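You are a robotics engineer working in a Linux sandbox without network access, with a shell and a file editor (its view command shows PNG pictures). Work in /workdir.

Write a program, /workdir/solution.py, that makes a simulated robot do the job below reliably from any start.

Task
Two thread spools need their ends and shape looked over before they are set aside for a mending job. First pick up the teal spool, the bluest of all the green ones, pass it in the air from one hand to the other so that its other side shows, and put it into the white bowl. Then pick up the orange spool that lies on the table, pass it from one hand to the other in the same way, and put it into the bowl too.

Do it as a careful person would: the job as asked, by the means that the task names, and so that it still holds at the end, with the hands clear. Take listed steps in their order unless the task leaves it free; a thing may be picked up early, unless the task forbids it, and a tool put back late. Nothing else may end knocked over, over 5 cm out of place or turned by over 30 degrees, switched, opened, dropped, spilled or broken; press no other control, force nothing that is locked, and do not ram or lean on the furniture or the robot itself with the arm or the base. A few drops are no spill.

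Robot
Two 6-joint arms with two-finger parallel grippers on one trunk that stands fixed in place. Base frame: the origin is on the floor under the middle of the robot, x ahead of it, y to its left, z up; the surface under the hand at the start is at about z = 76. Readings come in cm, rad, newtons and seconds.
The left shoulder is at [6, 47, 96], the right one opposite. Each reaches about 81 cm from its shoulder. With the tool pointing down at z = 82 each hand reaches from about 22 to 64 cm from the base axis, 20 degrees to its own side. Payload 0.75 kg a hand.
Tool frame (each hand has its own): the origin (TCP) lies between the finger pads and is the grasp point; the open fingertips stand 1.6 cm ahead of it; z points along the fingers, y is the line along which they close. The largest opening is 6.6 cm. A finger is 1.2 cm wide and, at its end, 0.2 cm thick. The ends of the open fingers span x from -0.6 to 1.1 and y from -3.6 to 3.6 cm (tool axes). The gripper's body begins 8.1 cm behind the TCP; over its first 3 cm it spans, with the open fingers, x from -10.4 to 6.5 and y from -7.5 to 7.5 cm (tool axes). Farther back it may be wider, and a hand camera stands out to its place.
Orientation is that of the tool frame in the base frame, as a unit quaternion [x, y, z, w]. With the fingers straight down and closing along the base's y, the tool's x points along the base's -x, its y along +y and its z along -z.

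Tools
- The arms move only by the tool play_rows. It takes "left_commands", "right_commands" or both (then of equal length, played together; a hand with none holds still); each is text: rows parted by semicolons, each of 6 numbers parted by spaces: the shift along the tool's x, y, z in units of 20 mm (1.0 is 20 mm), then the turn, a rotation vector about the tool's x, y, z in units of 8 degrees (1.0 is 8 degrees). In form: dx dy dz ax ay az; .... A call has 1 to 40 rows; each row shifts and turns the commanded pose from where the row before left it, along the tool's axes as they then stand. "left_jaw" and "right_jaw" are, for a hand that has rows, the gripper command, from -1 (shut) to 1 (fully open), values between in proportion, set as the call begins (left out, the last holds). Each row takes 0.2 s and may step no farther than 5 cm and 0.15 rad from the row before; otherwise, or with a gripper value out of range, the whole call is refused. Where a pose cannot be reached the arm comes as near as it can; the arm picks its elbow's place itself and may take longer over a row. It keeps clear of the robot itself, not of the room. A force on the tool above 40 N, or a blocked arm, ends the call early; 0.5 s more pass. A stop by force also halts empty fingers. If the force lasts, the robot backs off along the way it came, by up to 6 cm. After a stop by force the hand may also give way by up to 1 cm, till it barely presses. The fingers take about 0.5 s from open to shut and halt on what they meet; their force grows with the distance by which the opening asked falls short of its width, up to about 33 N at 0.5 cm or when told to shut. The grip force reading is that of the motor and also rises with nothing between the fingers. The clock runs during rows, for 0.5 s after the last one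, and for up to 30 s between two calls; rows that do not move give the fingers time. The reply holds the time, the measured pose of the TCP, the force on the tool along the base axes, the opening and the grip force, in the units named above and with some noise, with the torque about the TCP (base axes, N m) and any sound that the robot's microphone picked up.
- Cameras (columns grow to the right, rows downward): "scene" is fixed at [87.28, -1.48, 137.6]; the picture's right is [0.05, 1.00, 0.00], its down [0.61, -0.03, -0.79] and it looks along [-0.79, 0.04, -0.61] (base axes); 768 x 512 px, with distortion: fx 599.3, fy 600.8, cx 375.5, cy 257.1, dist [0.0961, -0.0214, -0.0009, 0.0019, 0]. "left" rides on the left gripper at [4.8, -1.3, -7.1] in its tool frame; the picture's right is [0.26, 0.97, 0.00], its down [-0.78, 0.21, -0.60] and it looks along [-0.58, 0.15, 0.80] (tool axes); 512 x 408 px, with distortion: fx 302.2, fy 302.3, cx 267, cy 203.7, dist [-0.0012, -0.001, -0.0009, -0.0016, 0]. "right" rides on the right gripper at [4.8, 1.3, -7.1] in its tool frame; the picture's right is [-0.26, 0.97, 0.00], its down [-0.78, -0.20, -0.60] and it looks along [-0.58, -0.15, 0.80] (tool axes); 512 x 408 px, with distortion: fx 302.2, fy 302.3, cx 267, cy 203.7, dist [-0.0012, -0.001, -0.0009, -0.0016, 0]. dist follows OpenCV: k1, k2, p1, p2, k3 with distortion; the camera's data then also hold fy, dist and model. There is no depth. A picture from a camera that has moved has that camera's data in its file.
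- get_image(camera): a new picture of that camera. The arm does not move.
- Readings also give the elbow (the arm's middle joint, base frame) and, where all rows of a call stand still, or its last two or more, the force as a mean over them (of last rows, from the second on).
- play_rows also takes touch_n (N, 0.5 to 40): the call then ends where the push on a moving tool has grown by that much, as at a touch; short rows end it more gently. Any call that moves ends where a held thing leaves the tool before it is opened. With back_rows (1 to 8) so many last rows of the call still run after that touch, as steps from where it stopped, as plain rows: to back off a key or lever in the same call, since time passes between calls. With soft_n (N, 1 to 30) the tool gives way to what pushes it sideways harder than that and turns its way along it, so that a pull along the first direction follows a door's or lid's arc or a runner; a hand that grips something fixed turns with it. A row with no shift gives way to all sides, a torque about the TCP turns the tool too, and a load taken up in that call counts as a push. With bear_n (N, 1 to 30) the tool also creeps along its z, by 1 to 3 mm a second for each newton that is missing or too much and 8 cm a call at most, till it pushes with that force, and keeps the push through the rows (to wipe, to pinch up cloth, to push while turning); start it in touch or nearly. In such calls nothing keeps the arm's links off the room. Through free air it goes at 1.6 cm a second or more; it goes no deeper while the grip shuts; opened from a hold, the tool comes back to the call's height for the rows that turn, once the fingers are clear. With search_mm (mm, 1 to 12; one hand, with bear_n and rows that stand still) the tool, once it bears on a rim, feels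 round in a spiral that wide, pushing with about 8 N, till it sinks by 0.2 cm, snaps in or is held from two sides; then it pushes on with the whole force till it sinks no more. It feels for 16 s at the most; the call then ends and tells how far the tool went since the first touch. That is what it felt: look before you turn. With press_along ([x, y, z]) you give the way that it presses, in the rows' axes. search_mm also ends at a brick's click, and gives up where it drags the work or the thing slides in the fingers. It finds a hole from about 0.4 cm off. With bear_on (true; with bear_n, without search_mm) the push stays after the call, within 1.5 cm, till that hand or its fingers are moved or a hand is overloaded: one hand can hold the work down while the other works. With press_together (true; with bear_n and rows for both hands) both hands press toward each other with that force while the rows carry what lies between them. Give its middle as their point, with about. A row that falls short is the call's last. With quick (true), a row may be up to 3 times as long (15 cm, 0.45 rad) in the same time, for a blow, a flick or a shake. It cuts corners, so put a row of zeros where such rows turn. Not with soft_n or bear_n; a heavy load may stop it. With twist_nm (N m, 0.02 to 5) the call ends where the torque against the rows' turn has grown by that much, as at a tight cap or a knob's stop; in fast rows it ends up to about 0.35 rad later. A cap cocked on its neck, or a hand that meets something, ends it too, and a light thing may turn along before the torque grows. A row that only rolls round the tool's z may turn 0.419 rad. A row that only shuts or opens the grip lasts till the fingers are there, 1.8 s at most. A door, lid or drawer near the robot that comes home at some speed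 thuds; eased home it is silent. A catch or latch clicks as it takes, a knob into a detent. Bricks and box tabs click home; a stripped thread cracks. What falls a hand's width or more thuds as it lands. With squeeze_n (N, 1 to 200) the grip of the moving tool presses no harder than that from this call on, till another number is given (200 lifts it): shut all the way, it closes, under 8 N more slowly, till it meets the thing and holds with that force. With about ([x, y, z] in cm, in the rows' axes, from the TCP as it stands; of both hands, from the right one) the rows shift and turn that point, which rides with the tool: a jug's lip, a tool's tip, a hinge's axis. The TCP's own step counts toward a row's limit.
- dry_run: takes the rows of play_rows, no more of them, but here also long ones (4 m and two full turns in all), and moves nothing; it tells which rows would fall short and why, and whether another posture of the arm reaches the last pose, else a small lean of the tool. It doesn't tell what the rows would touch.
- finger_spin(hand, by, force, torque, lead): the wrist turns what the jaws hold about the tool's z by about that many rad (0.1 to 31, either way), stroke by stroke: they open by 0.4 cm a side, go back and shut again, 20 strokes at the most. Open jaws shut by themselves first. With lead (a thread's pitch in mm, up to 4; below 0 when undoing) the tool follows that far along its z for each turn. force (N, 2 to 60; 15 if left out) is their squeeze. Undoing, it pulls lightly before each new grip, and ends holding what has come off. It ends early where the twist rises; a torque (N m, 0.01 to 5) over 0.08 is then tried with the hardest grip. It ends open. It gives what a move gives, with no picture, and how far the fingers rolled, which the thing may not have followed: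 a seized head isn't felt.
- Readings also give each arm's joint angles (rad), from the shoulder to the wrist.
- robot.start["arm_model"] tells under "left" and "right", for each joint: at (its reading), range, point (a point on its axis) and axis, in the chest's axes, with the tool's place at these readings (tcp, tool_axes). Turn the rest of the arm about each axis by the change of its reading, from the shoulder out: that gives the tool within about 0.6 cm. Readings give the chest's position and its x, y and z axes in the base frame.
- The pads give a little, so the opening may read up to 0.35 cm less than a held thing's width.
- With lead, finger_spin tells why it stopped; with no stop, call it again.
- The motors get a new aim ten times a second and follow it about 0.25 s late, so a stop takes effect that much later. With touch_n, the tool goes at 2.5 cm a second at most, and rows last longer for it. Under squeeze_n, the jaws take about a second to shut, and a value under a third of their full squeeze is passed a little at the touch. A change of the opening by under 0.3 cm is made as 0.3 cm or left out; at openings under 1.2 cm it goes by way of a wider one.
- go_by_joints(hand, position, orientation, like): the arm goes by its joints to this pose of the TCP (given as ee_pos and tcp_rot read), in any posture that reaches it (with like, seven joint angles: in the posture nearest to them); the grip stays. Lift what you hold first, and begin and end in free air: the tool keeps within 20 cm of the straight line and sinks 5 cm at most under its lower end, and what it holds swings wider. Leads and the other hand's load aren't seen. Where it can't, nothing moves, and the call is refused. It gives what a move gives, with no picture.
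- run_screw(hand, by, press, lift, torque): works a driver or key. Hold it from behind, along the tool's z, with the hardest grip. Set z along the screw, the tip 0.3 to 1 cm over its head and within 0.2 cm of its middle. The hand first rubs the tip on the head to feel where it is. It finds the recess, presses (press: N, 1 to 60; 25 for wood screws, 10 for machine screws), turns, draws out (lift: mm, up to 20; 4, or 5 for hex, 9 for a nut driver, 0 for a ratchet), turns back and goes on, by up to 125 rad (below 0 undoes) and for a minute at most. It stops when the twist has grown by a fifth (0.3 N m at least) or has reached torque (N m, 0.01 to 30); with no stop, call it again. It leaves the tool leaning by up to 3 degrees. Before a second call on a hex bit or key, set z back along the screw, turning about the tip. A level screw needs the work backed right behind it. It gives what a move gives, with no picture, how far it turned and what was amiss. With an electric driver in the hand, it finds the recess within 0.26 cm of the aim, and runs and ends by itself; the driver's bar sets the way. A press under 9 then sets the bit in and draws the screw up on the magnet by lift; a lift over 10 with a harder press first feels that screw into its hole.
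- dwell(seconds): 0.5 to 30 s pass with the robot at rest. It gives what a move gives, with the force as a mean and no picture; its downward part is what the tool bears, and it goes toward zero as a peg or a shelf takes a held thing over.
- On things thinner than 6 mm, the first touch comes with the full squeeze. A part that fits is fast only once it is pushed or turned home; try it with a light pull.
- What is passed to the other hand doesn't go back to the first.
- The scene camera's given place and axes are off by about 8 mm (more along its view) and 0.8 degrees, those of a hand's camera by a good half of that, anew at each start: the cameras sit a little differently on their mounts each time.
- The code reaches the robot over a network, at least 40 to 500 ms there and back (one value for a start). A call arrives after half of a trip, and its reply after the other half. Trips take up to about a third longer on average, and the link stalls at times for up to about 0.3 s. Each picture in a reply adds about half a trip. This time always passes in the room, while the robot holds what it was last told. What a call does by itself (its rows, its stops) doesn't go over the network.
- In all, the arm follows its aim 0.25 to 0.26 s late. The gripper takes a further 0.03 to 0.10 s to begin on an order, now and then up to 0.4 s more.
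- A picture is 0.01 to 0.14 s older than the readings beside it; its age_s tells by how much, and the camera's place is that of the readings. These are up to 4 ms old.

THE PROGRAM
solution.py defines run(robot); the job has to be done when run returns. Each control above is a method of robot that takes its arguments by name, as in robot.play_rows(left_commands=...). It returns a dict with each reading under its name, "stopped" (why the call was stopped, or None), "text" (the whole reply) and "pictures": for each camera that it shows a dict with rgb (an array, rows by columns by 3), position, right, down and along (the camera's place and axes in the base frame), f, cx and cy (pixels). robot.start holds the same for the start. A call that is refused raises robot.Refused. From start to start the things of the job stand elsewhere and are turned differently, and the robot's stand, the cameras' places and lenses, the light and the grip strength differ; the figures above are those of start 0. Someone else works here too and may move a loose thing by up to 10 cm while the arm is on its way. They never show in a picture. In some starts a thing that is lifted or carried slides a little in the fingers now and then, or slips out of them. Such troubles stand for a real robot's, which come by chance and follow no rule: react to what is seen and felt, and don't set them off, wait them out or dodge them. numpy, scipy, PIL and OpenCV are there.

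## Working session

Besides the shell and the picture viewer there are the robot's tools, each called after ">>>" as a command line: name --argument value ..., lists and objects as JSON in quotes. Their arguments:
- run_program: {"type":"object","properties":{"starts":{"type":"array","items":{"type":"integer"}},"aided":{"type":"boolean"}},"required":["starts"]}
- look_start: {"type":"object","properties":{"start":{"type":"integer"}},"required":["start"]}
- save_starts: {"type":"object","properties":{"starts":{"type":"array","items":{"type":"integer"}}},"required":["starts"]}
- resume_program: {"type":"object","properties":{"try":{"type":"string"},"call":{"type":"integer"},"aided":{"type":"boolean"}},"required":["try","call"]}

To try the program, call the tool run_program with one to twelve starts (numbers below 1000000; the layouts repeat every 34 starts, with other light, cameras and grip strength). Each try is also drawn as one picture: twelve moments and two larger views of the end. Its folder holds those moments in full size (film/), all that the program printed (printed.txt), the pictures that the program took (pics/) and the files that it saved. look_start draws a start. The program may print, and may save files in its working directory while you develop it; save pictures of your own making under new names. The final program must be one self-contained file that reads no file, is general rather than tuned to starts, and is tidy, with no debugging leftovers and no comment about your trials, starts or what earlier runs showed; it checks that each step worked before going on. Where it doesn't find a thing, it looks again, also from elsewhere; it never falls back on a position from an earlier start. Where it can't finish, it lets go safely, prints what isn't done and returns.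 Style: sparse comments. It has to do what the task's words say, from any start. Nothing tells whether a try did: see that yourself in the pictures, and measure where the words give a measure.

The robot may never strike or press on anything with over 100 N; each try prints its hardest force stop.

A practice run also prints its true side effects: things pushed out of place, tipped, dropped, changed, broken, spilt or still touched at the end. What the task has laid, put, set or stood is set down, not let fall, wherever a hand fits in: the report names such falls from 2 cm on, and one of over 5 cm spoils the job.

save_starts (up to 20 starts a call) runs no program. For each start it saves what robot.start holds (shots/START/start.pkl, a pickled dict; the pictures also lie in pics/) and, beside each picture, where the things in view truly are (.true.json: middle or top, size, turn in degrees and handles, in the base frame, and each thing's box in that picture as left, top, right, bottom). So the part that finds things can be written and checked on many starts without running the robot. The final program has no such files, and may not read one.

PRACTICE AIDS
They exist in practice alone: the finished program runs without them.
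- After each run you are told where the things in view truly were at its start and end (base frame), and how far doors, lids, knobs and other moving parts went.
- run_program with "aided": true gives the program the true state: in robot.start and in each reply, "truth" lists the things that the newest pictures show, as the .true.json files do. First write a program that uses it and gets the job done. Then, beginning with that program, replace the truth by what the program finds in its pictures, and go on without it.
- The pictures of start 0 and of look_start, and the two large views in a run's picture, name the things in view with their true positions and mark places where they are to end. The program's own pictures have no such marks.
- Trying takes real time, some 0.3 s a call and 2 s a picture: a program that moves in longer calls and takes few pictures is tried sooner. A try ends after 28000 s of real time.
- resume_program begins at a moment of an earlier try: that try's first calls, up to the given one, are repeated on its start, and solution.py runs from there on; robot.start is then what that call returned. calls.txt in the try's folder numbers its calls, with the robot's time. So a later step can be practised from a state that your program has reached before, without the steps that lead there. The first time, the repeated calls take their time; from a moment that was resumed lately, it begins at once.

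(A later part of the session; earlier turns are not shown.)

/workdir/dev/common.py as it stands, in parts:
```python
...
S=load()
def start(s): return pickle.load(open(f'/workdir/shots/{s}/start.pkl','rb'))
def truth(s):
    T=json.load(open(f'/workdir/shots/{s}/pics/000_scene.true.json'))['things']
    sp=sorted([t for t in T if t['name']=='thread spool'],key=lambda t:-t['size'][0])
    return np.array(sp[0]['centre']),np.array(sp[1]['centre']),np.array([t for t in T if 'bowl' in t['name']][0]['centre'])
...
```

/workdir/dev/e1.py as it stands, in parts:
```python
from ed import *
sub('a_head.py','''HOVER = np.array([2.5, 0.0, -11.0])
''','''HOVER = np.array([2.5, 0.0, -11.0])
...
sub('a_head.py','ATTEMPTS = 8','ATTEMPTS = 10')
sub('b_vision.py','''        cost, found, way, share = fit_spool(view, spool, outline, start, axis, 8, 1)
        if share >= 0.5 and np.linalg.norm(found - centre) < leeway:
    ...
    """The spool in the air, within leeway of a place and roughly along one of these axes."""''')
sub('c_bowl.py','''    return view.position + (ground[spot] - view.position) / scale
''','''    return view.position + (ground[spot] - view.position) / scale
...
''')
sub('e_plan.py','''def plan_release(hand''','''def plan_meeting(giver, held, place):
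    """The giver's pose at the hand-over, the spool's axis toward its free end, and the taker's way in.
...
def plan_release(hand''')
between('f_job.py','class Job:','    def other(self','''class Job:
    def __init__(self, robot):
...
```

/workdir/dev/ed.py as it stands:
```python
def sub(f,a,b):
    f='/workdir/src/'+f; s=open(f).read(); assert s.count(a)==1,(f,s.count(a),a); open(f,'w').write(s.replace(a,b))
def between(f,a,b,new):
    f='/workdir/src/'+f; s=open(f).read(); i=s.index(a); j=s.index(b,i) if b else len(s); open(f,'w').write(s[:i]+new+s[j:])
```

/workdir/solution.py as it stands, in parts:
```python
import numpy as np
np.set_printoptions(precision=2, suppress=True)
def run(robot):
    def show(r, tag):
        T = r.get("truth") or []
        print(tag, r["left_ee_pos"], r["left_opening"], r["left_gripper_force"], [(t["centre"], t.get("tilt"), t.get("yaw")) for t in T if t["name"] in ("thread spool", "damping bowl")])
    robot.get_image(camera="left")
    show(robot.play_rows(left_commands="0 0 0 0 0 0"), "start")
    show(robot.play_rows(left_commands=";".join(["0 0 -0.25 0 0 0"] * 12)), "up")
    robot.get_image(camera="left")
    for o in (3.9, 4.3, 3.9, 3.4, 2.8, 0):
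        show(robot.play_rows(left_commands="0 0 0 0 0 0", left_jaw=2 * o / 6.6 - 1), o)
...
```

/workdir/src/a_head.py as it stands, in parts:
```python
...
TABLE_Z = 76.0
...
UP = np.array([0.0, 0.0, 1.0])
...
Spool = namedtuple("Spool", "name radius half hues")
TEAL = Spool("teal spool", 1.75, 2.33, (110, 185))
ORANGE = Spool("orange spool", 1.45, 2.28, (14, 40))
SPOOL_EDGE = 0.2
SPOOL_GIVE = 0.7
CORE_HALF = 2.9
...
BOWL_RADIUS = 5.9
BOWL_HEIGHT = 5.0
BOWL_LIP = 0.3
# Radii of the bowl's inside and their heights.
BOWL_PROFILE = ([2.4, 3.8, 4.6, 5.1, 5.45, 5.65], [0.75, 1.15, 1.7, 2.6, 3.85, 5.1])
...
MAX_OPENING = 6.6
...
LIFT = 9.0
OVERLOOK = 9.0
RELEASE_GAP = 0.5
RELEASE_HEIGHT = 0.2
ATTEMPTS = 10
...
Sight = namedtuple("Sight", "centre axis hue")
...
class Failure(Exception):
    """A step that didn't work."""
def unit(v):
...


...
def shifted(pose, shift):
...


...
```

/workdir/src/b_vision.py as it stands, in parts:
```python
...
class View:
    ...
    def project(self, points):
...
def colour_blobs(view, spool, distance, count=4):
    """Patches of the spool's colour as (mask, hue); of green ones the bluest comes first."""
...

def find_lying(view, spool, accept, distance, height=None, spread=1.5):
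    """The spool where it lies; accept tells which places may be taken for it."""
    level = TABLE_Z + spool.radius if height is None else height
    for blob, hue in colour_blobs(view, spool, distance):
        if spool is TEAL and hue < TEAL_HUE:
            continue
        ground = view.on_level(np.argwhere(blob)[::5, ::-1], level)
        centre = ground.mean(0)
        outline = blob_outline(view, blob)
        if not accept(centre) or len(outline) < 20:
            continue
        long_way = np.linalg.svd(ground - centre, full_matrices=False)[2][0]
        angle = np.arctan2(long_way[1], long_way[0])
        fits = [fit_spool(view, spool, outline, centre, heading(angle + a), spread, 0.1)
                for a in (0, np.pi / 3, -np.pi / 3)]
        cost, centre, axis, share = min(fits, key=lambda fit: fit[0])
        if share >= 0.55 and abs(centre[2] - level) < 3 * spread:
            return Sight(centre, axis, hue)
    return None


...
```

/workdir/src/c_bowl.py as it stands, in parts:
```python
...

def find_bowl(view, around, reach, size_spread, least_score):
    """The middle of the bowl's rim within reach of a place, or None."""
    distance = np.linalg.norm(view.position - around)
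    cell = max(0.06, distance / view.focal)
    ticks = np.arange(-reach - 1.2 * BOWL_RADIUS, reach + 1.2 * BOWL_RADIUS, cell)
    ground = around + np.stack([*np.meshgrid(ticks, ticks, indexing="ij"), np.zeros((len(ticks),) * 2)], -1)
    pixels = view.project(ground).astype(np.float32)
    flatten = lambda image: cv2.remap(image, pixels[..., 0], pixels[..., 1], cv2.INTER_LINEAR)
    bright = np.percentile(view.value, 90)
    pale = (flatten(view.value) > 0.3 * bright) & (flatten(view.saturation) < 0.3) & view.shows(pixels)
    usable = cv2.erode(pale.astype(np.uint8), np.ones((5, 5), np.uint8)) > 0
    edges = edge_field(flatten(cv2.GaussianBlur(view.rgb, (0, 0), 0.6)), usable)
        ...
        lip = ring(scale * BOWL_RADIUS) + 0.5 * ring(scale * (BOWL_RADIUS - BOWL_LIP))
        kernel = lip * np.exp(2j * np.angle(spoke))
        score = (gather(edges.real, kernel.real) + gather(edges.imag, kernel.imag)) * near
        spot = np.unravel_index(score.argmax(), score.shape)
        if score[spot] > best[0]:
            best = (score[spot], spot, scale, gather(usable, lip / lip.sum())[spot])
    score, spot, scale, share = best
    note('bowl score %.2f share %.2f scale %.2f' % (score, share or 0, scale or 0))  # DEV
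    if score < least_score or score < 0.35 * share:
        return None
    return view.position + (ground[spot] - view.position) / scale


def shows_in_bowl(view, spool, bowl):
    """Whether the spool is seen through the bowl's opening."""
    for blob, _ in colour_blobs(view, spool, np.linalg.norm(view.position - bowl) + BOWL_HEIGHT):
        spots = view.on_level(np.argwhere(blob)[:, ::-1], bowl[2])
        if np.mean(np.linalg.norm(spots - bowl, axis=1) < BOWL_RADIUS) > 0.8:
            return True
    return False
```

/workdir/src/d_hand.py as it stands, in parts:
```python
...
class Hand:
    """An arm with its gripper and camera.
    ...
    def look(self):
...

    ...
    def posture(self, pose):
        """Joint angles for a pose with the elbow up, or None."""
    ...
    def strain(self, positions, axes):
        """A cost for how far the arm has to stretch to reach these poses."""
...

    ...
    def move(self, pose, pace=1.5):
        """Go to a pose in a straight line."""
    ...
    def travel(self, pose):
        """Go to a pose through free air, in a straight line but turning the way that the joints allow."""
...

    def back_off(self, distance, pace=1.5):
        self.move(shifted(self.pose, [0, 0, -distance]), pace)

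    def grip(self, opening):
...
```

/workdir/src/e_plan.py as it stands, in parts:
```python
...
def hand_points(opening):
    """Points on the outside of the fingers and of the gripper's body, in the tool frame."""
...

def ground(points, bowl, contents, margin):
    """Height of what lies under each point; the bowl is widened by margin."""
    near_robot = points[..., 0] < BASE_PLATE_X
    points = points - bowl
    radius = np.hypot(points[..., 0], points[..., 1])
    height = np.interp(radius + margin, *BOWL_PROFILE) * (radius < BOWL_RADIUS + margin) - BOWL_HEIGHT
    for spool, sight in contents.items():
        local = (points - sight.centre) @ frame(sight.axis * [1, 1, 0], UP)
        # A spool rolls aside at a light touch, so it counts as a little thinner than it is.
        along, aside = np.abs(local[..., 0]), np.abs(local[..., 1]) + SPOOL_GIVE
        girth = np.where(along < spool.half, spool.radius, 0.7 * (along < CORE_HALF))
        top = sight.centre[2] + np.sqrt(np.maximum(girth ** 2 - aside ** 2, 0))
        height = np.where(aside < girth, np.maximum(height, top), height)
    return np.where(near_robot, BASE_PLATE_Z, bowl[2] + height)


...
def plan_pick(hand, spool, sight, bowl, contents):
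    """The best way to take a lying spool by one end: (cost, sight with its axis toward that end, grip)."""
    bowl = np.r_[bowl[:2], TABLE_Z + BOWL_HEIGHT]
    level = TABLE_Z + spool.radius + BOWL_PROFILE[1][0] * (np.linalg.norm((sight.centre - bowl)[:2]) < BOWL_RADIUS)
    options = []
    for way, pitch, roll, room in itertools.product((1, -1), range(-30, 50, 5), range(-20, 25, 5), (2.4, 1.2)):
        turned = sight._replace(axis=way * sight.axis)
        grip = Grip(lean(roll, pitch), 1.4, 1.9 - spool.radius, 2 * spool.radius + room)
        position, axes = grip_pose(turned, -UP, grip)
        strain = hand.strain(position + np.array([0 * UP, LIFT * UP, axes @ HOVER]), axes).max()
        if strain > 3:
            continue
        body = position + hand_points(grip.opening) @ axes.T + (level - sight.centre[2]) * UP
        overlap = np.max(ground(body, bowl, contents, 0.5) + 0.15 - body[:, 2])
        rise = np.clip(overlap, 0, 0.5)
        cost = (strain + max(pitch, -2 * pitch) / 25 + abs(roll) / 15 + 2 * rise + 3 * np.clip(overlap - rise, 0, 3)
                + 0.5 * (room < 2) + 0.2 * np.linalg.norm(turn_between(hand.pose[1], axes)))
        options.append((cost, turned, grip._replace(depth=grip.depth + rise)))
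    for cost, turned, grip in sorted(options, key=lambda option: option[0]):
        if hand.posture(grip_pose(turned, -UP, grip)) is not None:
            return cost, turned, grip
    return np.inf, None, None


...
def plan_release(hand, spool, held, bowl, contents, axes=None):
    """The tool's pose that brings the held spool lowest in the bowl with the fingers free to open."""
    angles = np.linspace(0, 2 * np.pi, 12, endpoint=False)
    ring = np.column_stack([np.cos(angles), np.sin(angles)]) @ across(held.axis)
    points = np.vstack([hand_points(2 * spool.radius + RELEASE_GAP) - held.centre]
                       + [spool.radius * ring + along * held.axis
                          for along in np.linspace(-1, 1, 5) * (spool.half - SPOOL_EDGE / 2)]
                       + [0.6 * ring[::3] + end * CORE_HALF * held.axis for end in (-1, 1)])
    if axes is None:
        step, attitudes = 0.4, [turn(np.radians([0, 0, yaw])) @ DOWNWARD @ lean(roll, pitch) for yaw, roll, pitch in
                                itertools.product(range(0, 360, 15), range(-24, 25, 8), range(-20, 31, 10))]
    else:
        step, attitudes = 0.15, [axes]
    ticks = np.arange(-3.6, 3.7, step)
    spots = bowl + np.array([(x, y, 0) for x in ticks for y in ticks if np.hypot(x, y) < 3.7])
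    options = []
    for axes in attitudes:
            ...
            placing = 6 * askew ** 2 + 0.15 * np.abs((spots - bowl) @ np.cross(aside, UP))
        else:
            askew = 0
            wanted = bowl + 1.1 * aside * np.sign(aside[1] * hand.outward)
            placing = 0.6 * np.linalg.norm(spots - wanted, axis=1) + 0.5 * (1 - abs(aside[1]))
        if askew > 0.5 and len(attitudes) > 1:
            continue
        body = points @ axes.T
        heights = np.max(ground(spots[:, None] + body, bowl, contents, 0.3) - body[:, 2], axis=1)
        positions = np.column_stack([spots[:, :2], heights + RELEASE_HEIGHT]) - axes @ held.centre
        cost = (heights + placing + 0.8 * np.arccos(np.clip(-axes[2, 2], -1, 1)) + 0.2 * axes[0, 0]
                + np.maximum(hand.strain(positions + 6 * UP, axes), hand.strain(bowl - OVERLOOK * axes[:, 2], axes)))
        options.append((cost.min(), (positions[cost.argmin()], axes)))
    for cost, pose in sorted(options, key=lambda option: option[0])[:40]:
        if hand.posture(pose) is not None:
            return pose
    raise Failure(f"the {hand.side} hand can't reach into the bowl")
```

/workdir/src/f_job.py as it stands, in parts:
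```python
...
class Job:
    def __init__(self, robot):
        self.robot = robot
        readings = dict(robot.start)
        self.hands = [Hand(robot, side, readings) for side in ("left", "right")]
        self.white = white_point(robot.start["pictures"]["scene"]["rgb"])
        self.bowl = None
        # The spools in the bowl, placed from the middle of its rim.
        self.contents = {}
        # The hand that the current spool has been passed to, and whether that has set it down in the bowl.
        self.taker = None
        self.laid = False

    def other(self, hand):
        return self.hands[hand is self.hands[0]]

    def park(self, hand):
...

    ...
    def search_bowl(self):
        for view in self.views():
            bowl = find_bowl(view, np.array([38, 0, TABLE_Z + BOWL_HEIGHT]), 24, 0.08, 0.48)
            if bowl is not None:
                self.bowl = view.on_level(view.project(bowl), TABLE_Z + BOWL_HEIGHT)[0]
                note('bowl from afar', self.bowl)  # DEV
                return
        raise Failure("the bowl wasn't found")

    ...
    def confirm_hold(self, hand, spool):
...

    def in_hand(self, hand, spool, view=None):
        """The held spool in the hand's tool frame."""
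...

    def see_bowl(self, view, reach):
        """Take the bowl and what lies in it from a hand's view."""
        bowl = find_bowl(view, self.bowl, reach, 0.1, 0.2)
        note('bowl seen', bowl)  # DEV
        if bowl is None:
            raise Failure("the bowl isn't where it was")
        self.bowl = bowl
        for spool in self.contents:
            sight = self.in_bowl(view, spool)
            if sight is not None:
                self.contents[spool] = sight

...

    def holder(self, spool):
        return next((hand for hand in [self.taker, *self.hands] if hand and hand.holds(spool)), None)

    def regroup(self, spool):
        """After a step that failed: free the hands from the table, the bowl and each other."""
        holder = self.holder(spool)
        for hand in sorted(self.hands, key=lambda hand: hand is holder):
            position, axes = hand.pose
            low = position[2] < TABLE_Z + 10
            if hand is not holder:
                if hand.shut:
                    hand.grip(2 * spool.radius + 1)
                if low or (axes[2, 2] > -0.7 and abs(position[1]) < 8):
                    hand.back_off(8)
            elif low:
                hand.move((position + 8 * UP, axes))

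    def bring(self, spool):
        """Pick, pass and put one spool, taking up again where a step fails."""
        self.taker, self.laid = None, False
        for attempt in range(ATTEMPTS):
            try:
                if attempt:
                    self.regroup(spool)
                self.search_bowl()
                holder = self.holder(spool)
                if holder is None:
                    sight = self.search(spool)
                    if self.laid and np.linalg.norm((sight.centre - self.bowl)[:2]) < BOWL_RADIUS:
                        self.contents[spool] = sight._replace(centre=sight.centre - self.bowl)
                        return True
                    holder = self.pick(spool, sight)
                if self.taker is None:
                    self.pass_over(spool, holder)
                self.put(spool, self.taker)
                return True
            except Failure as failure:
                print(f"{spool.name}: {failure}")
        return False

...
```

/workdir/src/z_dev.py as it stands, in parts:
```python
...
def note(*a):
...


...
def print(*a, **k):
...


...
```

View /workdir/dev/m.png

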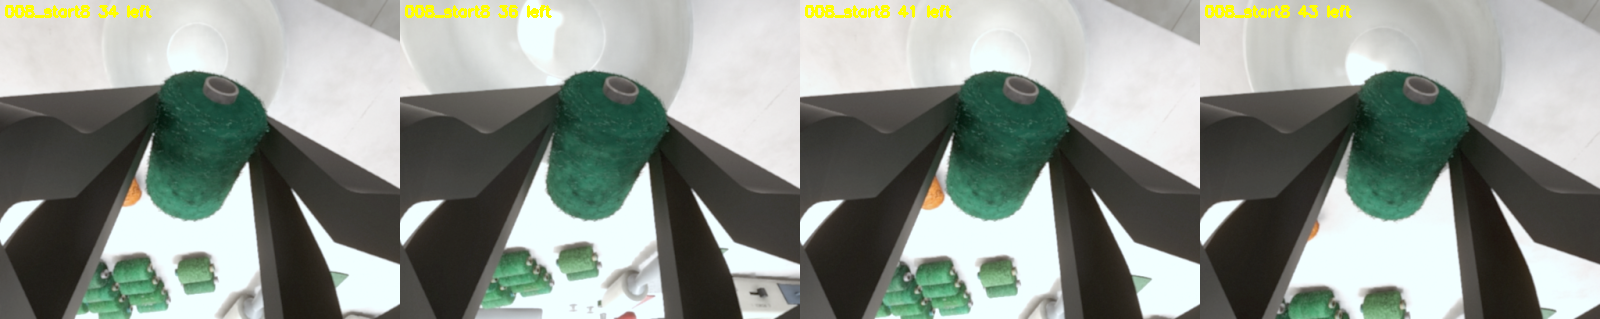

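```bash
cd /workdir/dev; cat > e2.py <<'E'
from ed import *
sub('a_head.py','''ORANGE = Spool("orange spool", 1.45, 2.28, (14, 40))''','''ORANGE = Spool("orange spool", 1.43, 2.25, (14, 40))''')
sub('a_head.py','''BOWL_HEIGHT = 5.0
''','''BOWL_HEIGHT = 5.0
RIM_Z = TABLE_Z + BOWL_HEIGHT
''')
sub('a_head.py','OVERLOOK = 9.0\nRELEASE_GAP = 0.5\n','OVERLOOK = np.array([2.0, 0.0, -9.0])\nRELEASE_GAP = 0.65\n')
# bowl finder: always about the nominal rim height
sub('c_bowl.py','''def find_bowl(view, around, reach, size_spread, least_score):
    """The middle of the bowl's rim within reach of a place, or None."""
''','''def find_bowl(view, around, reach, size_spread, least_score):
    """The middle of the bowl's rim within reach of a place, or None."""
    around = np.r_[around[:2], RIM_Z]
''')
sub('c_bowl.py','score < 0.35 * share','score < 0.55 * share')
sub('c_bowl.py','''def shows_in_bowl(''','''def bearing(view, spool):
    """Where a nearby spool shows in the picture, in rad from its corner."""
    blob = max((blob for blob, _ in colour_blobs(view, spool, 12)), key=np.sum, default=None)
    return np.full(2, np.nan) if blob is None else np.argwhere(blob).mean(0) / view.focal


def shows_in_bowl(''')
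sub('b_vision.py','def find_lying(view, spool, accept, distance, height=None, spread=1.5):','def find_lying(view, spool, accept, distance, height=None, spread=1.5, least_share=0.55):')
sub('b_vision.py','if share >= 0.55 and abs','if share >= least_share and abs')
sub('d_hand.py','''    def back_off(self''','''    def lower(self, pose):
        """Go down to a pose in short steps; where the hand is borne up before that, stay just above."""
        self.move((pose[0] + 1.5 * UP, pose[1]), 1.0)
        for height in (1.0, 0.5, 0.0):
            self.move((pose[0] + height * UP, pose[1]), 0.6)
            note('lower', height, self.pose[0] - pose[0] - height * UP)  # DEV
            if self.pose[0][2] - pose[0][2] > height + 0.33:
                self.move((self.pose[0] + 0.3 * UP, pose[1]), 0.6)
                return

    def back_off(self''')
sub('e_plan.py','''def ground(points, bowl, contents, margin):
    """Height of what lies under each point; the bowl is widened by margin."""''','''def ground(points, bowl, contents, margin, give=0.0):
    """Height of what lies under each point. The bowl's wall is thickened by margin, and spools are thinned by give."""''')
sub('e_plan.py','''        # A spool rolls aside at a light touch, so it counts as a little thinner than it is.
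''','')
sub('e_plan.py','+ SPOOL_GIVE\n','+ give\n')
sub('e_plan.py','bowl = np.r_[bowl[:2], TABLE_Z + BOWL_HEIGHT]','bowl = np.r_[bowl[:2], RIM_Z]')
between('e_plan.py','    points = np.vstack([hand_points(2 * spool','    if axes is None:','''    fingers = hand_points(2 * spool.radius + RELEASE_GAP) - held.centre
    points = np.vstack([fingers] + [0.6 * ring[::3] + end * CORE_HALF * held.axis for end in (-1, 1)]
                       + [spool.radius * ring + along * held.axis
                          for along in np.linspace(-1, 1, 5) * (spool.half - SPOOL_EDGE / 2)])
    # The held spool may nudge the other one aside, but the fingers have to stay clear of it.
    give = np.where(np.arange(len(points)) < len(fingers), -0.1, SPOOL_GIVE)
''')
sub('e_plan.py','contents, 0.3) - body','contents, 0.3, give) - body')
sub('e_plan.py','hand.strain(bowl - OVERLOOK * axes[:, 2], axes)','hand.strain(bowl + axes @ OVERLOOK, axes)')
sub('e_plan.py','''        if hand.posture(pose) is not None:
            return pose
''','''        places = (pose[0], np.r_[pose[0][:2], bowl[2] + 4], bowl + pose[1] @ OVERLOOK)
        if all(hand.posture((place, pose[1])) is not None for place in places):
            return pose
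''')
sub('f_job.py','''find_bowl(view, np.array([38, 0, TABLE_Z + BOWL_HEIGHT]), 24, 0.08, 0.48)''','''find_bowl(view, [38, 0], 24, 0.08, 0.48)''')
sub('f_job.py','view.project(bowl), TABLE_Z + BOWL_HEIGHT)','view.project(bowl), RIM_Z)')
sub('f_job.py','''        self.laid = False

''','''        self.laid = False
        self.snags = 0

''')
between('f_job.py','    def see_bowl','    def holder','''    def spot_bowl(self, view, reach):
        bowl = find_bowl(view, self.bowl, reach, min(1.0 / (view.position[2] - RIM_Z), 0.12), 0.12)
        note('bowl seen', bowl)  # DEV
        if bowl is None:
            raise Failure("the bowl isn't where it was")
        return bowl

    def see_bowl(self, view, reach):
        """Take the bowl and what lies in it from a hand's view."""
        self.bowl = self.spot_bowl(view, reach)
        for spool, sight in self.contents.items():
            self.contents[spool] = self.in_bowl(view, spool) or sight

    def in_bowl(self, view, spool):
        depth = BOWL_HEIGHT - BOWL_PROFILE[1][0] - spool.radius
        within = lambda point: np.linalg.norm((point - self.bowl)[:2]) < BOWL_RADIUS - 1
        sight = find_lying(view, spool, within, np.linalg.norm(view.position - self.bowl) + depth,
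                           self.bowl[2] - depth, 0.7, 0.7)
        note('in bowl', spool.name, sight and (sight.centre - self.bowl, sight.axis, round(sight.hue)))  # DEV
        return sight and sight._replace(centre=np.r_[(sight.centre - self.bowl)[:2], -depth])

    def let_go(self, hand, spool):
        """Open and draw back; what comes along is set down again and taken hold of anew."""
        self.confirm_hold(hand, spool)
        pose = hand.pose
        hand.grip(2 * spool.radius + RELEASE_GAP)
        self.laid = True
        before = bearing(hand.look(), spool)
        hand.back_off(3.5, 0.6)
        change = np.linalg.norm(bearing(hand.look(), spool) - before)
        note('came free by %.3f' % change, hand.opening)  # DEV
        if change < 0.05:
            self.snags += 1
            hand.move(pose, 0.6)
            hand.grip(0)
            raise Failure("it didn't come free of the fingers")
        hand.back_off(3)
        hand.grip(MAX_OPENING)

    def put(self, spool, hand):
        self.park(self.other(hand))
        plan = partial(plan_release, hand, spool)
        axes = plan(self.in_hand(hand, spool), self.bowl, self.contents)[1]
        hand.travel(shifted((self.bowl, axes), OVERLOOK))
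        view = hand.look()
        held = self.in_hand(hand, spool, view)
        self.see_bowl(view, 12)

        position, axes = plan(held, self.bowl, self.contents)
        hand.travel((np.r_[position[:2], self.bowl[2] + 4], axes))
        view = hand.look()
        held = self.in_hand(hand, spool, view)
        self.see_bowl(view, 3)

        position, axes = plan(held, self.bowl, self.contents, axes)
        note('release at', position + axes @ held.centre - self.bowl, 'x', axes[:, 0], 'z', axes[:, 2])  # DEV
        hand.move((np.r_[position[:2], self.bowl[2] + 3.5], axes), 1.0)
        hand.lower((position + 0.6 * self.snags * UP, axes))
        self.spot_bowl(hand.look(), 2)
        self.let_go(hand, spool)
        released = Sight(position + axes @ held.centre - self.bowl, axes @ held.axis, held.hue)

        hand.move(shifted((self.bowl, axes), OVERLOOK))
        view = hand.look()
        self.see_bowl(view, 4)
        if not shows_in_bowl(view, spool, self.bowl):
            raise Failure("it isn't seen in the bowl")
        self.contents[spool] = self.in_bowl(view, spool) or released

''')
sub('f_job.py','''                if hand.shut:
''','''                if hand.shut and hand.opening > 0.3:
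''')
sub('f_job.py','self.taker, self.laid = None, False','self.taker, self.laid, self.snags = None, False, 0')
E
python3 e2.py; cd ..; ./build.sh dev; cd dev; cat > t_second.py <<'E'
from common import *
class R: pass
r=R(); r.start=start(0); rd=dict(r.start)
H=[S.Hand(r,s,rd) for s in('left','right')]
for s in (0,2,3,4,8,18,26):
    t,o,b=truth(s); b=np.r_[b[:2],81]
    held=S.Sight(np.array([-1.15,0,0.54]),np.array([.99,0,-.14]),0)
    t0=time.time(); p,A=S.plan_release(H[0],S.TEAL,held,b,{}); c=p+A@held.centre-b
    print(s,b,'teal',c,A[:,0],A[:,2],'%.2fs'%(time.time()-t0))
    for h in H:
        try:
            p,B=S.plan_release(h,S.ORANGE,held,b,{S.TEAL:S.Sight(c*[.8,.8,0]+[0,0,-2.5],S.unit((A@held.axis)*[1,1,0]),0)})
            print('    orange',h.side,p+B@held.centre-b,B[:,0],B[:,2])
        except S.Failure as e: print('   ',e)
E
python3 t_second.py
```

```text
1113 solution.py
0 [32.9  3.1 81. ] teal [ 0.   0.8 -2. ] [-1.  0.  0.] [ 0.  0. -1.] 1.76s
    orange left [-1.2  -1.6  -0.34] [-0.98  0.    0.17] [-0.17  0.   -0.98]
    orange right [ 0.   -2.   -0.31] [-0.98  0.    0.17] [-0.17  0.28 -0.95]
2 [29.3 -4.1 81. ] teal [ 0.4  0.8 -2. ] [-0.87  0.5   0.  ] [ 0.  0. -1.] 1.47s
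    orange left [ 0.   -2.   -0.49] [ 0.81 -0.47  0.34] [ 0.3  -0.17 -0.94]
    orange right [-0.8  -1.6  -0.45] [-0.81  0.47  0.34] [-0.15  0.4  -0.9 ]
3 [31.3  9.4 81. ] teal [ 0.   0.8 -2. ] [-1.  0.  0.] [ 0.  0. -1.] 1.44s
    orange left [ 0.   -2.4  -0.37] [-0.94  0.    0.34] [-0.34  0.14 -0.93]
    orange right [ 0.4  -1.6  -0.34] [-0.98  0.    0.17] [-0.16  0.41 -0.9 ]
4 [36.3  2.2 81. ] teal [ 0.4   0.8  -2.19] [-0.95  0.25 -0.17] [ 0.2   0.09 -0.98] 1.45s
    orange left [-1.6  -0.8  -0.19] [-0.97  0.26  0.  ] [ 0.  0. -1.]
    orange right [-0.4  -2.   -0.45] [-0.91  0.24  0.34] [-0.25  0.35 -0.9 ]
8 [29.7  9.1 81. ] teal [ 0.   0.8 -2. ] [-1.  0.  0.] [ 0.  0. -1.] 1.52s
    orange left [ 0.   -2.4  -0.37] [-0.94  0.    0.34] [-0.34  0.14 -0.93]
    orange right [ 0.4  -1.6  -0.34] [-0.98  0.    0.17] [-0.16  0.41 -0.9 ]
18 [32.3 -7.1 81. ] teal [ 0.8   0.4  -2.13] [-0.49  0.85 -0.17] [ 0.21 -0.08 -0.98] 1.42s
    orange left [-2.8  -0.8  -0.46] [ 0.47 -0.81  0.34] [-0.07 -0.42 -0.9 ]
    orange right [-1.6  -1.2  -0.45] [-0.47  0.81  0.34] [ 0.07  0.42 -0.9 ]
26 [36.6  9.5 81. ] teal [ 0.   0.8 -2. ] [-1.  0.  0.] [ 0.  0. -1.] 1.50s
    orange left [-1.2  -1.6  -0.34] [-0.98  0.    0.17] [-0.17  0.   -0.98]
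    orange right [ 0.  -0.8 -0. ] [-0.98  0.   -0.17] [ 0.16  0.41 -0.9 ]
```

```bash
cd /workdir; ls; cat build.sh; wc -l src/*.py; cat src/a_head.py src/b_vision.py
```

```text
__pycache__
build.sh
dev
pics
runs
shots
solution.py
src
src_bak1
start0
#!/bin/bash
# usage: build.sh dev|final
cd /workdir
if [ "$1" = final ]; then cat src/[a-y]_*.py | grep -v '# DEV$' > solution.py; else cat src/[a-z]_*.py > solution.py; fi
python3 -m py_compile solution.py && wc -l solution.py
  111 src/a_head.py
  228 src/b_vision.py
   67 src/c_bowl.py
  217 src/d_hand.py
  116 src/e_plan.py
  314 src/f_job.py
   60 src/z_dev.py
 1113 total
"""Pass the teal spool, then the orange one, from hand to hand and lay them in the white bowl.

Lengths are in cm and angles in rad. A pose is a pair (position, rotation matrix).
"""
import itertools
from collections import namedtuple
from functools import partial

import cv2
import numpy as np
from scipy.ndimage import map_coordinates
from scipy.optimize import least_squares
from scipy.spatial.transform import Rotation

TABLE_Z = 76.0
BASE_PLATE_X, BASE_PLATE_Z = 22.0, 85.0
UP = np.array([0.0, 0.0, 1.0])
DOWNWARD = np.diag([-1.0, 1.0, -1.0])

# Radius and half length of the wound thread, and the band of hues that it may show.
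Spool = namedtuple("Spool", "name radius half hues")
TEAL = Spool("teal spool", 1.75, 2.33, (110, 185))
ORANGE = Spool("orange spool", 1.43, 2.25, (14, 40))
SPOOL_EDGE = 0.2
SPOOL_GIVE = 0.7
CORE_HALF = 2.9
TEAL_HUE = 150
SURE_TEAL_HUE = 155

BOWL_RADIUS = 5.9
BOWL_HEIGHT = 5.0
RIM_Z = TABLE_Z + BOWL_HEIGHT
BOWL_LIP = 0.3
# Radii of the bowl's inside and their heights.
BOWL_PROFILE = ([2.4, 3.8, 4.6, 5.1, 5.45, 5.65], [0.75, 1.15, 1.7, 2.6, 3.85, 5.1])

# How far each joint trails its command when it turns down, and up.
JOINT_SLACK = [[-0.003, -0.028, -0.012, -0.003, -0.007, -0.003], [0.003, 0.015, 0.009, 0.004, 0.007, 0.004]]
MIN_ELBOW = 0.3
STRETCHED_ELBOW = 1.1
WRIST_TO_TCP = 20.0
EASY_REACH, REACH = 54.0, 58.6

MAX_OPENING = 6.6
PAD_X = 0.33
# Three outline edges of a finger in the tool frame; y counts from its pad outward.
FINGER_EDGES = np.array([[[0.874, 0.301, 1.6], [1.512, 1.604, -1.5]],
                         [[0.8, 0.0, 1.6], [-0.05, 0.0, 1.6]],
                         [[-0.092, 0.0, 1.6], [-1.733, 0.448, -3.0]]])

HOVER = np.array([2.5, 0.0, -11.0])
MEETING_Z = 93.0
TAKER_LEAN = 10
LIFT = 9.0
OVERLOOK = np.array([2.0, 0.0, -9.0])
RELEASE_GAP = 0.65
RELEASE_HEIGHT = 0.2
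ATTEMPTS = 10

# A spool as seen: its middle, its axis and its hue.
Sight = namedtuple("Sight", "centre axis hue")
# How a hand takes a spool: its lean, how far from the middle, and how far ahead of the TCP the axis lies.
Grip = namedtuple("Grip", "lean offset depth opening")


class Failure(Exception):
    """A step that didn't work."""


def unit(v):
    v = np.asarray(v, float)
    return v / np.linalg.norm(v)


def turn(vector):
    return Rotation.from_rotvec(vector).as_matrix()


def turn_between(a, b):
    """Rotation vector, in the axes of a, that takes a to b."""
    return Rotation.from_matrix(a.T @ b).as_rotvec()


def frame(x, z):
    """Rotation with this x axis and a z axis as near to z as that allows."""
    x = unit(x)
    y = unit(np.cross(z, x))
    return np.column_stack([x, y, np.cross(x, y)])


def across(axis):
    return frame(axis, np.eye(3)[np.argmin(np.abs(axis))])[:, 1:].T


def shifted(pose, shift):
    return pose[0] + pose[1] @ shift, pose[1]


def heading(angle):
    return np.array([np.cos(angle), np.sin(angle), 0.0])


def sample(image, pixels):
    return map_coordinates(image, [pixels[..., 1], pixels[..., 0]], order=1, cval=np.nan)


def tame(residuals):
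    """Residuals of a fit with the pull of outliers taken away."""
    return np.sign(residuals) * np.sqrt(np.log1p(residuals ** 2))


# ---------------------------------------------------------------- seeing

def white_point(rgb):
    pixels = rgb.reshape(-1, 3)[::7].astype(np.float32)
    high, low = pixels.max(1), pixels.min(1)
    pale = (high < 250) & (high - low < 0.35 * high)
    pixels = pixels[pale & (high >= np.percentile(high[pale], 60))]
    return np.median(pixels / pixels.mean(1, keepdims=True), axis=0)


def camera_pose(picture):
    axes = np.column_stack([picture["right"], picture["down"], picture["along"]])
    return np.array(picture["position"], float), Rotation.from_matrix(axes).as_matrix()


class View:
    """A white-balanced picture and the pose of its camera."""

    def __init__(self, picture, white, pose):
        self.position, self.axes = pose
        self.focal = float(picture["f"])
        self.matrix = np.array([[self.focal, 0, picture["cx"]],
                                [0, picture.get("fy", self.focal), picture["cy"]], [0, 0, 1]], float)
        self.dist = np.array(picture.get("dist", np.zeros(5)), float)
        self.rgb = picture["rgb"].astype(np.float32) / white.astype(np.float32)
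        hsv = cv2.cvtColor(cv2.GaussianBlur(self.rgb, (0, 0), 1.2), cv2.COLOR_RGB2HSV)
        self.hue, self.saturation, self.value = np.moveaxis(hsv, 2, 0)
        self.size = np.array(self.hue.shape[::-1])

    def project(self, points):
        local = (points - self.position) @ self.axes
        depth = np.maximum(local[..., 2], 0.5)
        x, y = local[..., 0] / depth, local[..., 1] / depth
        k1, k2, p1, p2, k3 = self.dist
        r2 = np.minimum(x * x + y * y, 1.5)
        gain = 1 + r2 * (k1 + r2 * (k2 + r2 * k3))
        bent = np.stack([x * gain + 2 * p1 * x * y + p2 * (r2 + 2 * x * x),
                         y * gain + 2 * p2 * x * y + p1 * (r2 + 2 * y * y)], -1)
        return bent * self.matrix.diagonal()[:2] + self.matrix[:2, 2]

    def rays(self, pixels):
        flat = cv2.undistortPoints(np.array(pixels, float).reshape(-1, 1, 2), self.matrix, self.dist)
        rays = np.column_stack([flat.reshape(-1, 2), np.ones(len(flat))]) @ self.axes.T
        return rays / np.linalg.norm(rays, axis=1, keepdims=True)

    def on_level(self, pixels, z):
        rays = self.rays(pixels)
        return self.position + rays * ((z - self.position[2]) / np.minimum(rays[:, 2:], -1e-3))

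    def shows(self, pixels, margin=3):
        return np.all((pixels >= margin) & (pixels <= self.size - 1 - margin), axis=-1)


def peak_offsets(strength, offsets):
    """Where each row of strength peaks, to a fraction of a step, and how high."""
    strength = np.nan_to_num(strength)
    top = strength.max(1)
    near = np.abs(offsets - offsets[strength.argmax(1), None]) <= 1.5
    weight = np.maximum(strength - 0.5 * top[:, None], 0) * near + 1e-9
    return weight @ offsets / weight.sum(1), top


def finger_outline(view, half_opening):
    """Pixels along the fingers' edges in a view given in the tool frame, with outward normals."""
    pixels, normals = [], []
    for side in (-1, 1):
        place = lambda p: view.project((p + [0, half_opening, 0]) * [1, side, 1])
        inside = place(np.array([0.1, 0.1, 0.3]))
        for (a, b), span in zip(FINGER_EDGES, ((0.06, 1, 20), (0.25, 0.75, 6), (0.06, 1, 20))):
            edge = place(a + np.linspace(*span)[:, None] * (b - a))
            normal = unit((edge[-1] - edge[0])[::-1] * [1, -1])
            pixels.append(edge)
            normals.append(np.tile(normal * np.sign(normal @ (edge[0] - inside)), (len(edge), 1)))
    return np.vstack(pixels), np.vstack(normals)


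def fit_mount(view, half_opening):
    """The camera's true pose in the tool frame, from the outline of the fingers; None if unclear."""
    position, axes = view.position, view.axes
    light = cv2.GaussianBlur(view.rgb.max(2), (0, 0), 0.7)
    spread = np.array([0.4, 0.4, 0.4, 0.005, 0.005, 0.005])

    def outline(x):
        view.position, view.axes = position + x[:3], axes @ turn(x[3:])
        return finger_outline(view, half_opening)

    x = np.zeros(6)
    for reach in (45, 25, 10, 4, 3):
        pixels, normals = outline(x)
        offsets = np.arange(-reach, reach + 0.1, 0.5)
        along = lambda shift: sample(light, pixels[:, None] + (offsets + shift)[:, None] * normals[:, None])
        found, top = peak_offsets(np.log((along(1) + 10) / (along(-1) + 10)) * (along(1) > 60), offsets)
        seen = top > 0.25
        targets = pixels + found[:, None] * normals
        miss = lambda x: np.sum((outline(x)[0] - targets) * normals, axis=1)[seen]
        x = least_squares(lambda x: np.r_[0.4 * tame(miss(x) / max(0.5, reach / 8)), x / spread],
                          x, x_scale=spread, max_nfev=15).x
    if np.sum(np.abs(miss(x)) < 1) < 45:
        return None
    return view.position, view.axes


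def spool_points(spool, centre, axis):
    angles = np.linspace(0, 2 * np.pi, 36, endpoint=False)
    ring = np.column_stack([np.cos(angles), np.sin(angles)]) @ across(axis)
    return np.vstack([centre + ring * (spool.radius - SPOOL_EDGE * (1 - np.cos(a)))
                      + end * axis * (spool.half - SPOOL_EDGE * (1 - np.sin(a)))
                      for a in np.linspace(0, np.pi / 2, 3) for end in (-1, 1)])


def outside_hull(pixels, cloud):
    """How far each pixel lies outside the convex hull of a cloud of pixels."""
    corners = cloud[cv2.convexHull(cloud.astype(np.float32), returnPoints=False).ravel()]
    normals = (np.roll(corners, -1, 0) - corners)[:, ::-1] * [1, -1]
    normals /= np.linalg.norm(normals, axis=1, keepdims=True) + 1e-9
    return (pixels @ normals.T - np.sum(corners * normals, 1)).max(1)


def largest_patch(mask):
    mask = cv2.morphologyEx(mask.astype(np.uint8), cv2.MORPH_OPEN, np.ones((3, 3), np.uint8))
    labels = cv2.connectedComponents(mask, connectivity=4)[1]
    return labels == 1 + np.bincount(labels.ravel(), minlength=2)[1:].argmax()


def colour_blobs(view, spool, distance, count=4):
    """Patches of the spool's colour as (mask, hue); of green ones the bluest comes first."""
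    width = 2 * spool.radius * view.focal / distance
    window = int(np.clip(0.45 * width, 5, 61)) | 1
    chroma = view.saturation * view.value
    free = ((view.saturation > (0.33 if spool is TEAL else 0.5)) & (chroma > 8)
            & (view.hue > spool.hues[0]) & (view.hue < spool.hues[1]))
    merit = 3 * (view.hue - spool.hues[0]) if spool is TEAL else 200 * view.saturation.clip(0, 1)
    for _ in range(count):
        smooth = cv2.medianBlur(np.where(free, merit + 1, 0).astype(np.uint8), window) * free
        if smooth.max() == 0:
            return
        seed = np.unravel_index(smooth.argmax(), smooth.shape)
        mask = free & (merit > smooth[seed] - 36.0) if spool is TEAL else free
        mask = cv2.morphologyEx(mask.astype(np.uint8), cv2.MORPH_OPEN, np.ones((3, 3), np.uint8))
        cv2.circle(mask, (int(seed[1]), int(seed[0])), window // 4, 1, -1)
        labels = cv2.connectedComponents(mask, connectivity=4)[1]
        blob = labels == labels[seed]
        free = free & (cv2.dilate(blob.astype(np.uint8), np.ones((5, 5), np.uint8)) == 0)
        # Leave out the glow that the thread throws on what is near it.
        blob = largest_patch(blob & (chroma > 0.33 * np.median(chroma[blob]))
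                             & (view.saturation > 0.72 * np.median(view.saturation[blob])))
        if blob.sum() > max(30, 0.1 * width ** 2):
            yield blob, float(np.median(view.hue[blob]))


def blob_outline(view, blob):
    """The convex part of a blob's outline, to a fraction of a pixel."""
    contour = max(cv2.findContours(blob.astype(np.uint8), cv2.RETR_EXTERNAL, cv2.CHAIN_APPROX_NONE)[0], key=len)
    pixels = contour.reshape(-1, 2).astype(float)
    normals = (np.roll(pixels, 4, 0) - np.roll(pixels, -4, 0))[:, ::-1] * [1, -1]
    normals /= np.linalg.norm(normals, axis=1, keepdims=True) + 1e-9
    keep = view.shows(pixels, 5) & (outside_hull(pixels, pixels) > -1.5 - len(pixels) / 300)
    pixels, normals = pixels[keep], normals[keep]
    tint = view.rgb[blob].mean(0)
    tint = cv2.GaussianBlur(view.rgb @ unit(tint - tint.mean()).astype(np.float32), (0, 0), 1.0)
    offsets = np.arange(-2.5, 3.1, 0.25)
    along = lambda shift: sample(tint, pixels[:, None] + (offsets + shift)[:, None] * normals[:, None])
    if len(pixels):
        pixels = pixels + (peak_offsets(along(-1) - along(1), offsets)[0][:, None] + 0.3) * normals
    return pixels[::1 + len(pixels) // 150]


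def fit_spool(view, spool, outline, centre, axis, height_spread, slope_spread):
    """Fit the spool's shape to an outline: (cost, centre, axis, share of its rim that was seen)."""
    sideways = across(axis)
    pose = lambda x: (centre + x[:3], unit(axis + x[3:] @ sideways))
    miss = lambda x: outside_hull(outline, view.project(spool_points(spool, *pose(x))))
    scale = 0.7 + np.ptp(outline, axis=0).max() / 200
    weight = 5 / np.sqrt(len(outline))

    def residuals(x, slack):
        return np.r_[weight * tame(miss(x) / (scale * slack)), x[:2] / 8, x[2] / height_spread,
                     (pose(x)[1][2] - axis[2]) / slope_spread]

    x = np.zeros(5)
    for slack in (6, 1):
        result = least_squares(residuals, x, args=(slack,), x_scale=[1, 1, 1, 0.3, 0.3], max_nfev=15)
        x = result.x
    rim = view.project(spool_points(spool, *pose(x)))
    spokes = outline[np.abs(miss(x)) < 1.5 * scale] - rim.mean(0)
    sectors = np.unique(np.floor(np.arctan2(spokes[:, 1], spokes[:, 0]) * 12 / np.pi))
    return result.cost, *pose(x), len(sectors) / 24


def find_lying(view, spool, accept, distance, height=None, spread=1.5, least_share=0.55):
    """The spool where it lies; accept tells which places may be taken for it."""
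    level = TABLE_Z + spool.radius if height is None else height
    for blob, hue in colour_blobs(view, spool, distance):
        if spool is TEAL and hue < TEAL_HUE:
            continue
        ground = view.on_level(np.argwhere(blob)[::5, ::-1], level)
        centre = ground.mean(0)
        outline = blob_outline(view, blob)
        if not accept(centre) or len(outline) < 20:
            continue
        long_way = np.linalg.svd(ground - centre, full_matrices=False)[2][0]
        angle = np.arctan2(long_way[1], long_way[0])
        fits = [fit_spool(view, spool, outline, centre, heading(angle + a), spread, 0.1)
                for a in (0, np.pi / 3, -np.pi / 3)]
        cost, centre, axis, share = min(fits, key=lambda fit: fit[0])
        if share >= least_share and abs(centre[2] - level) < 3 * spread:
            return Sight(centre, axis, hue)
    return None


def find_held(view, spool, centre, axes, leeway):
    """The spool in the air, within leeway of a place and roughly along one of these axes."""
    distance = np.linalg.norm(centre - view.position)
    fits = []
    for blob, hue in colour_blobs(view, spool, distance, count=3):
        outline = blob_outline(view, blob)
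        if len(outline) < 20:
            continue
        start = view.position + distance * view.rays(np.argwhere(blob).mean(0)[::-1])[0]
        if np.linalg.norm(start - centre) > leeway + 1:
            continue
        for axis in axes:
            cost, found, way, share = fit_spool(view, spool, outline, start, axis, 8, 1)
            if share >= 0.5 and np.linalg.norm(found - centre) < leeway:
                fits.append((cost, Sight(found, way * np.sign(way @ axis), hue)))
    return min(fits, key=lambda fit: fit[0])[1] if fits else None
```

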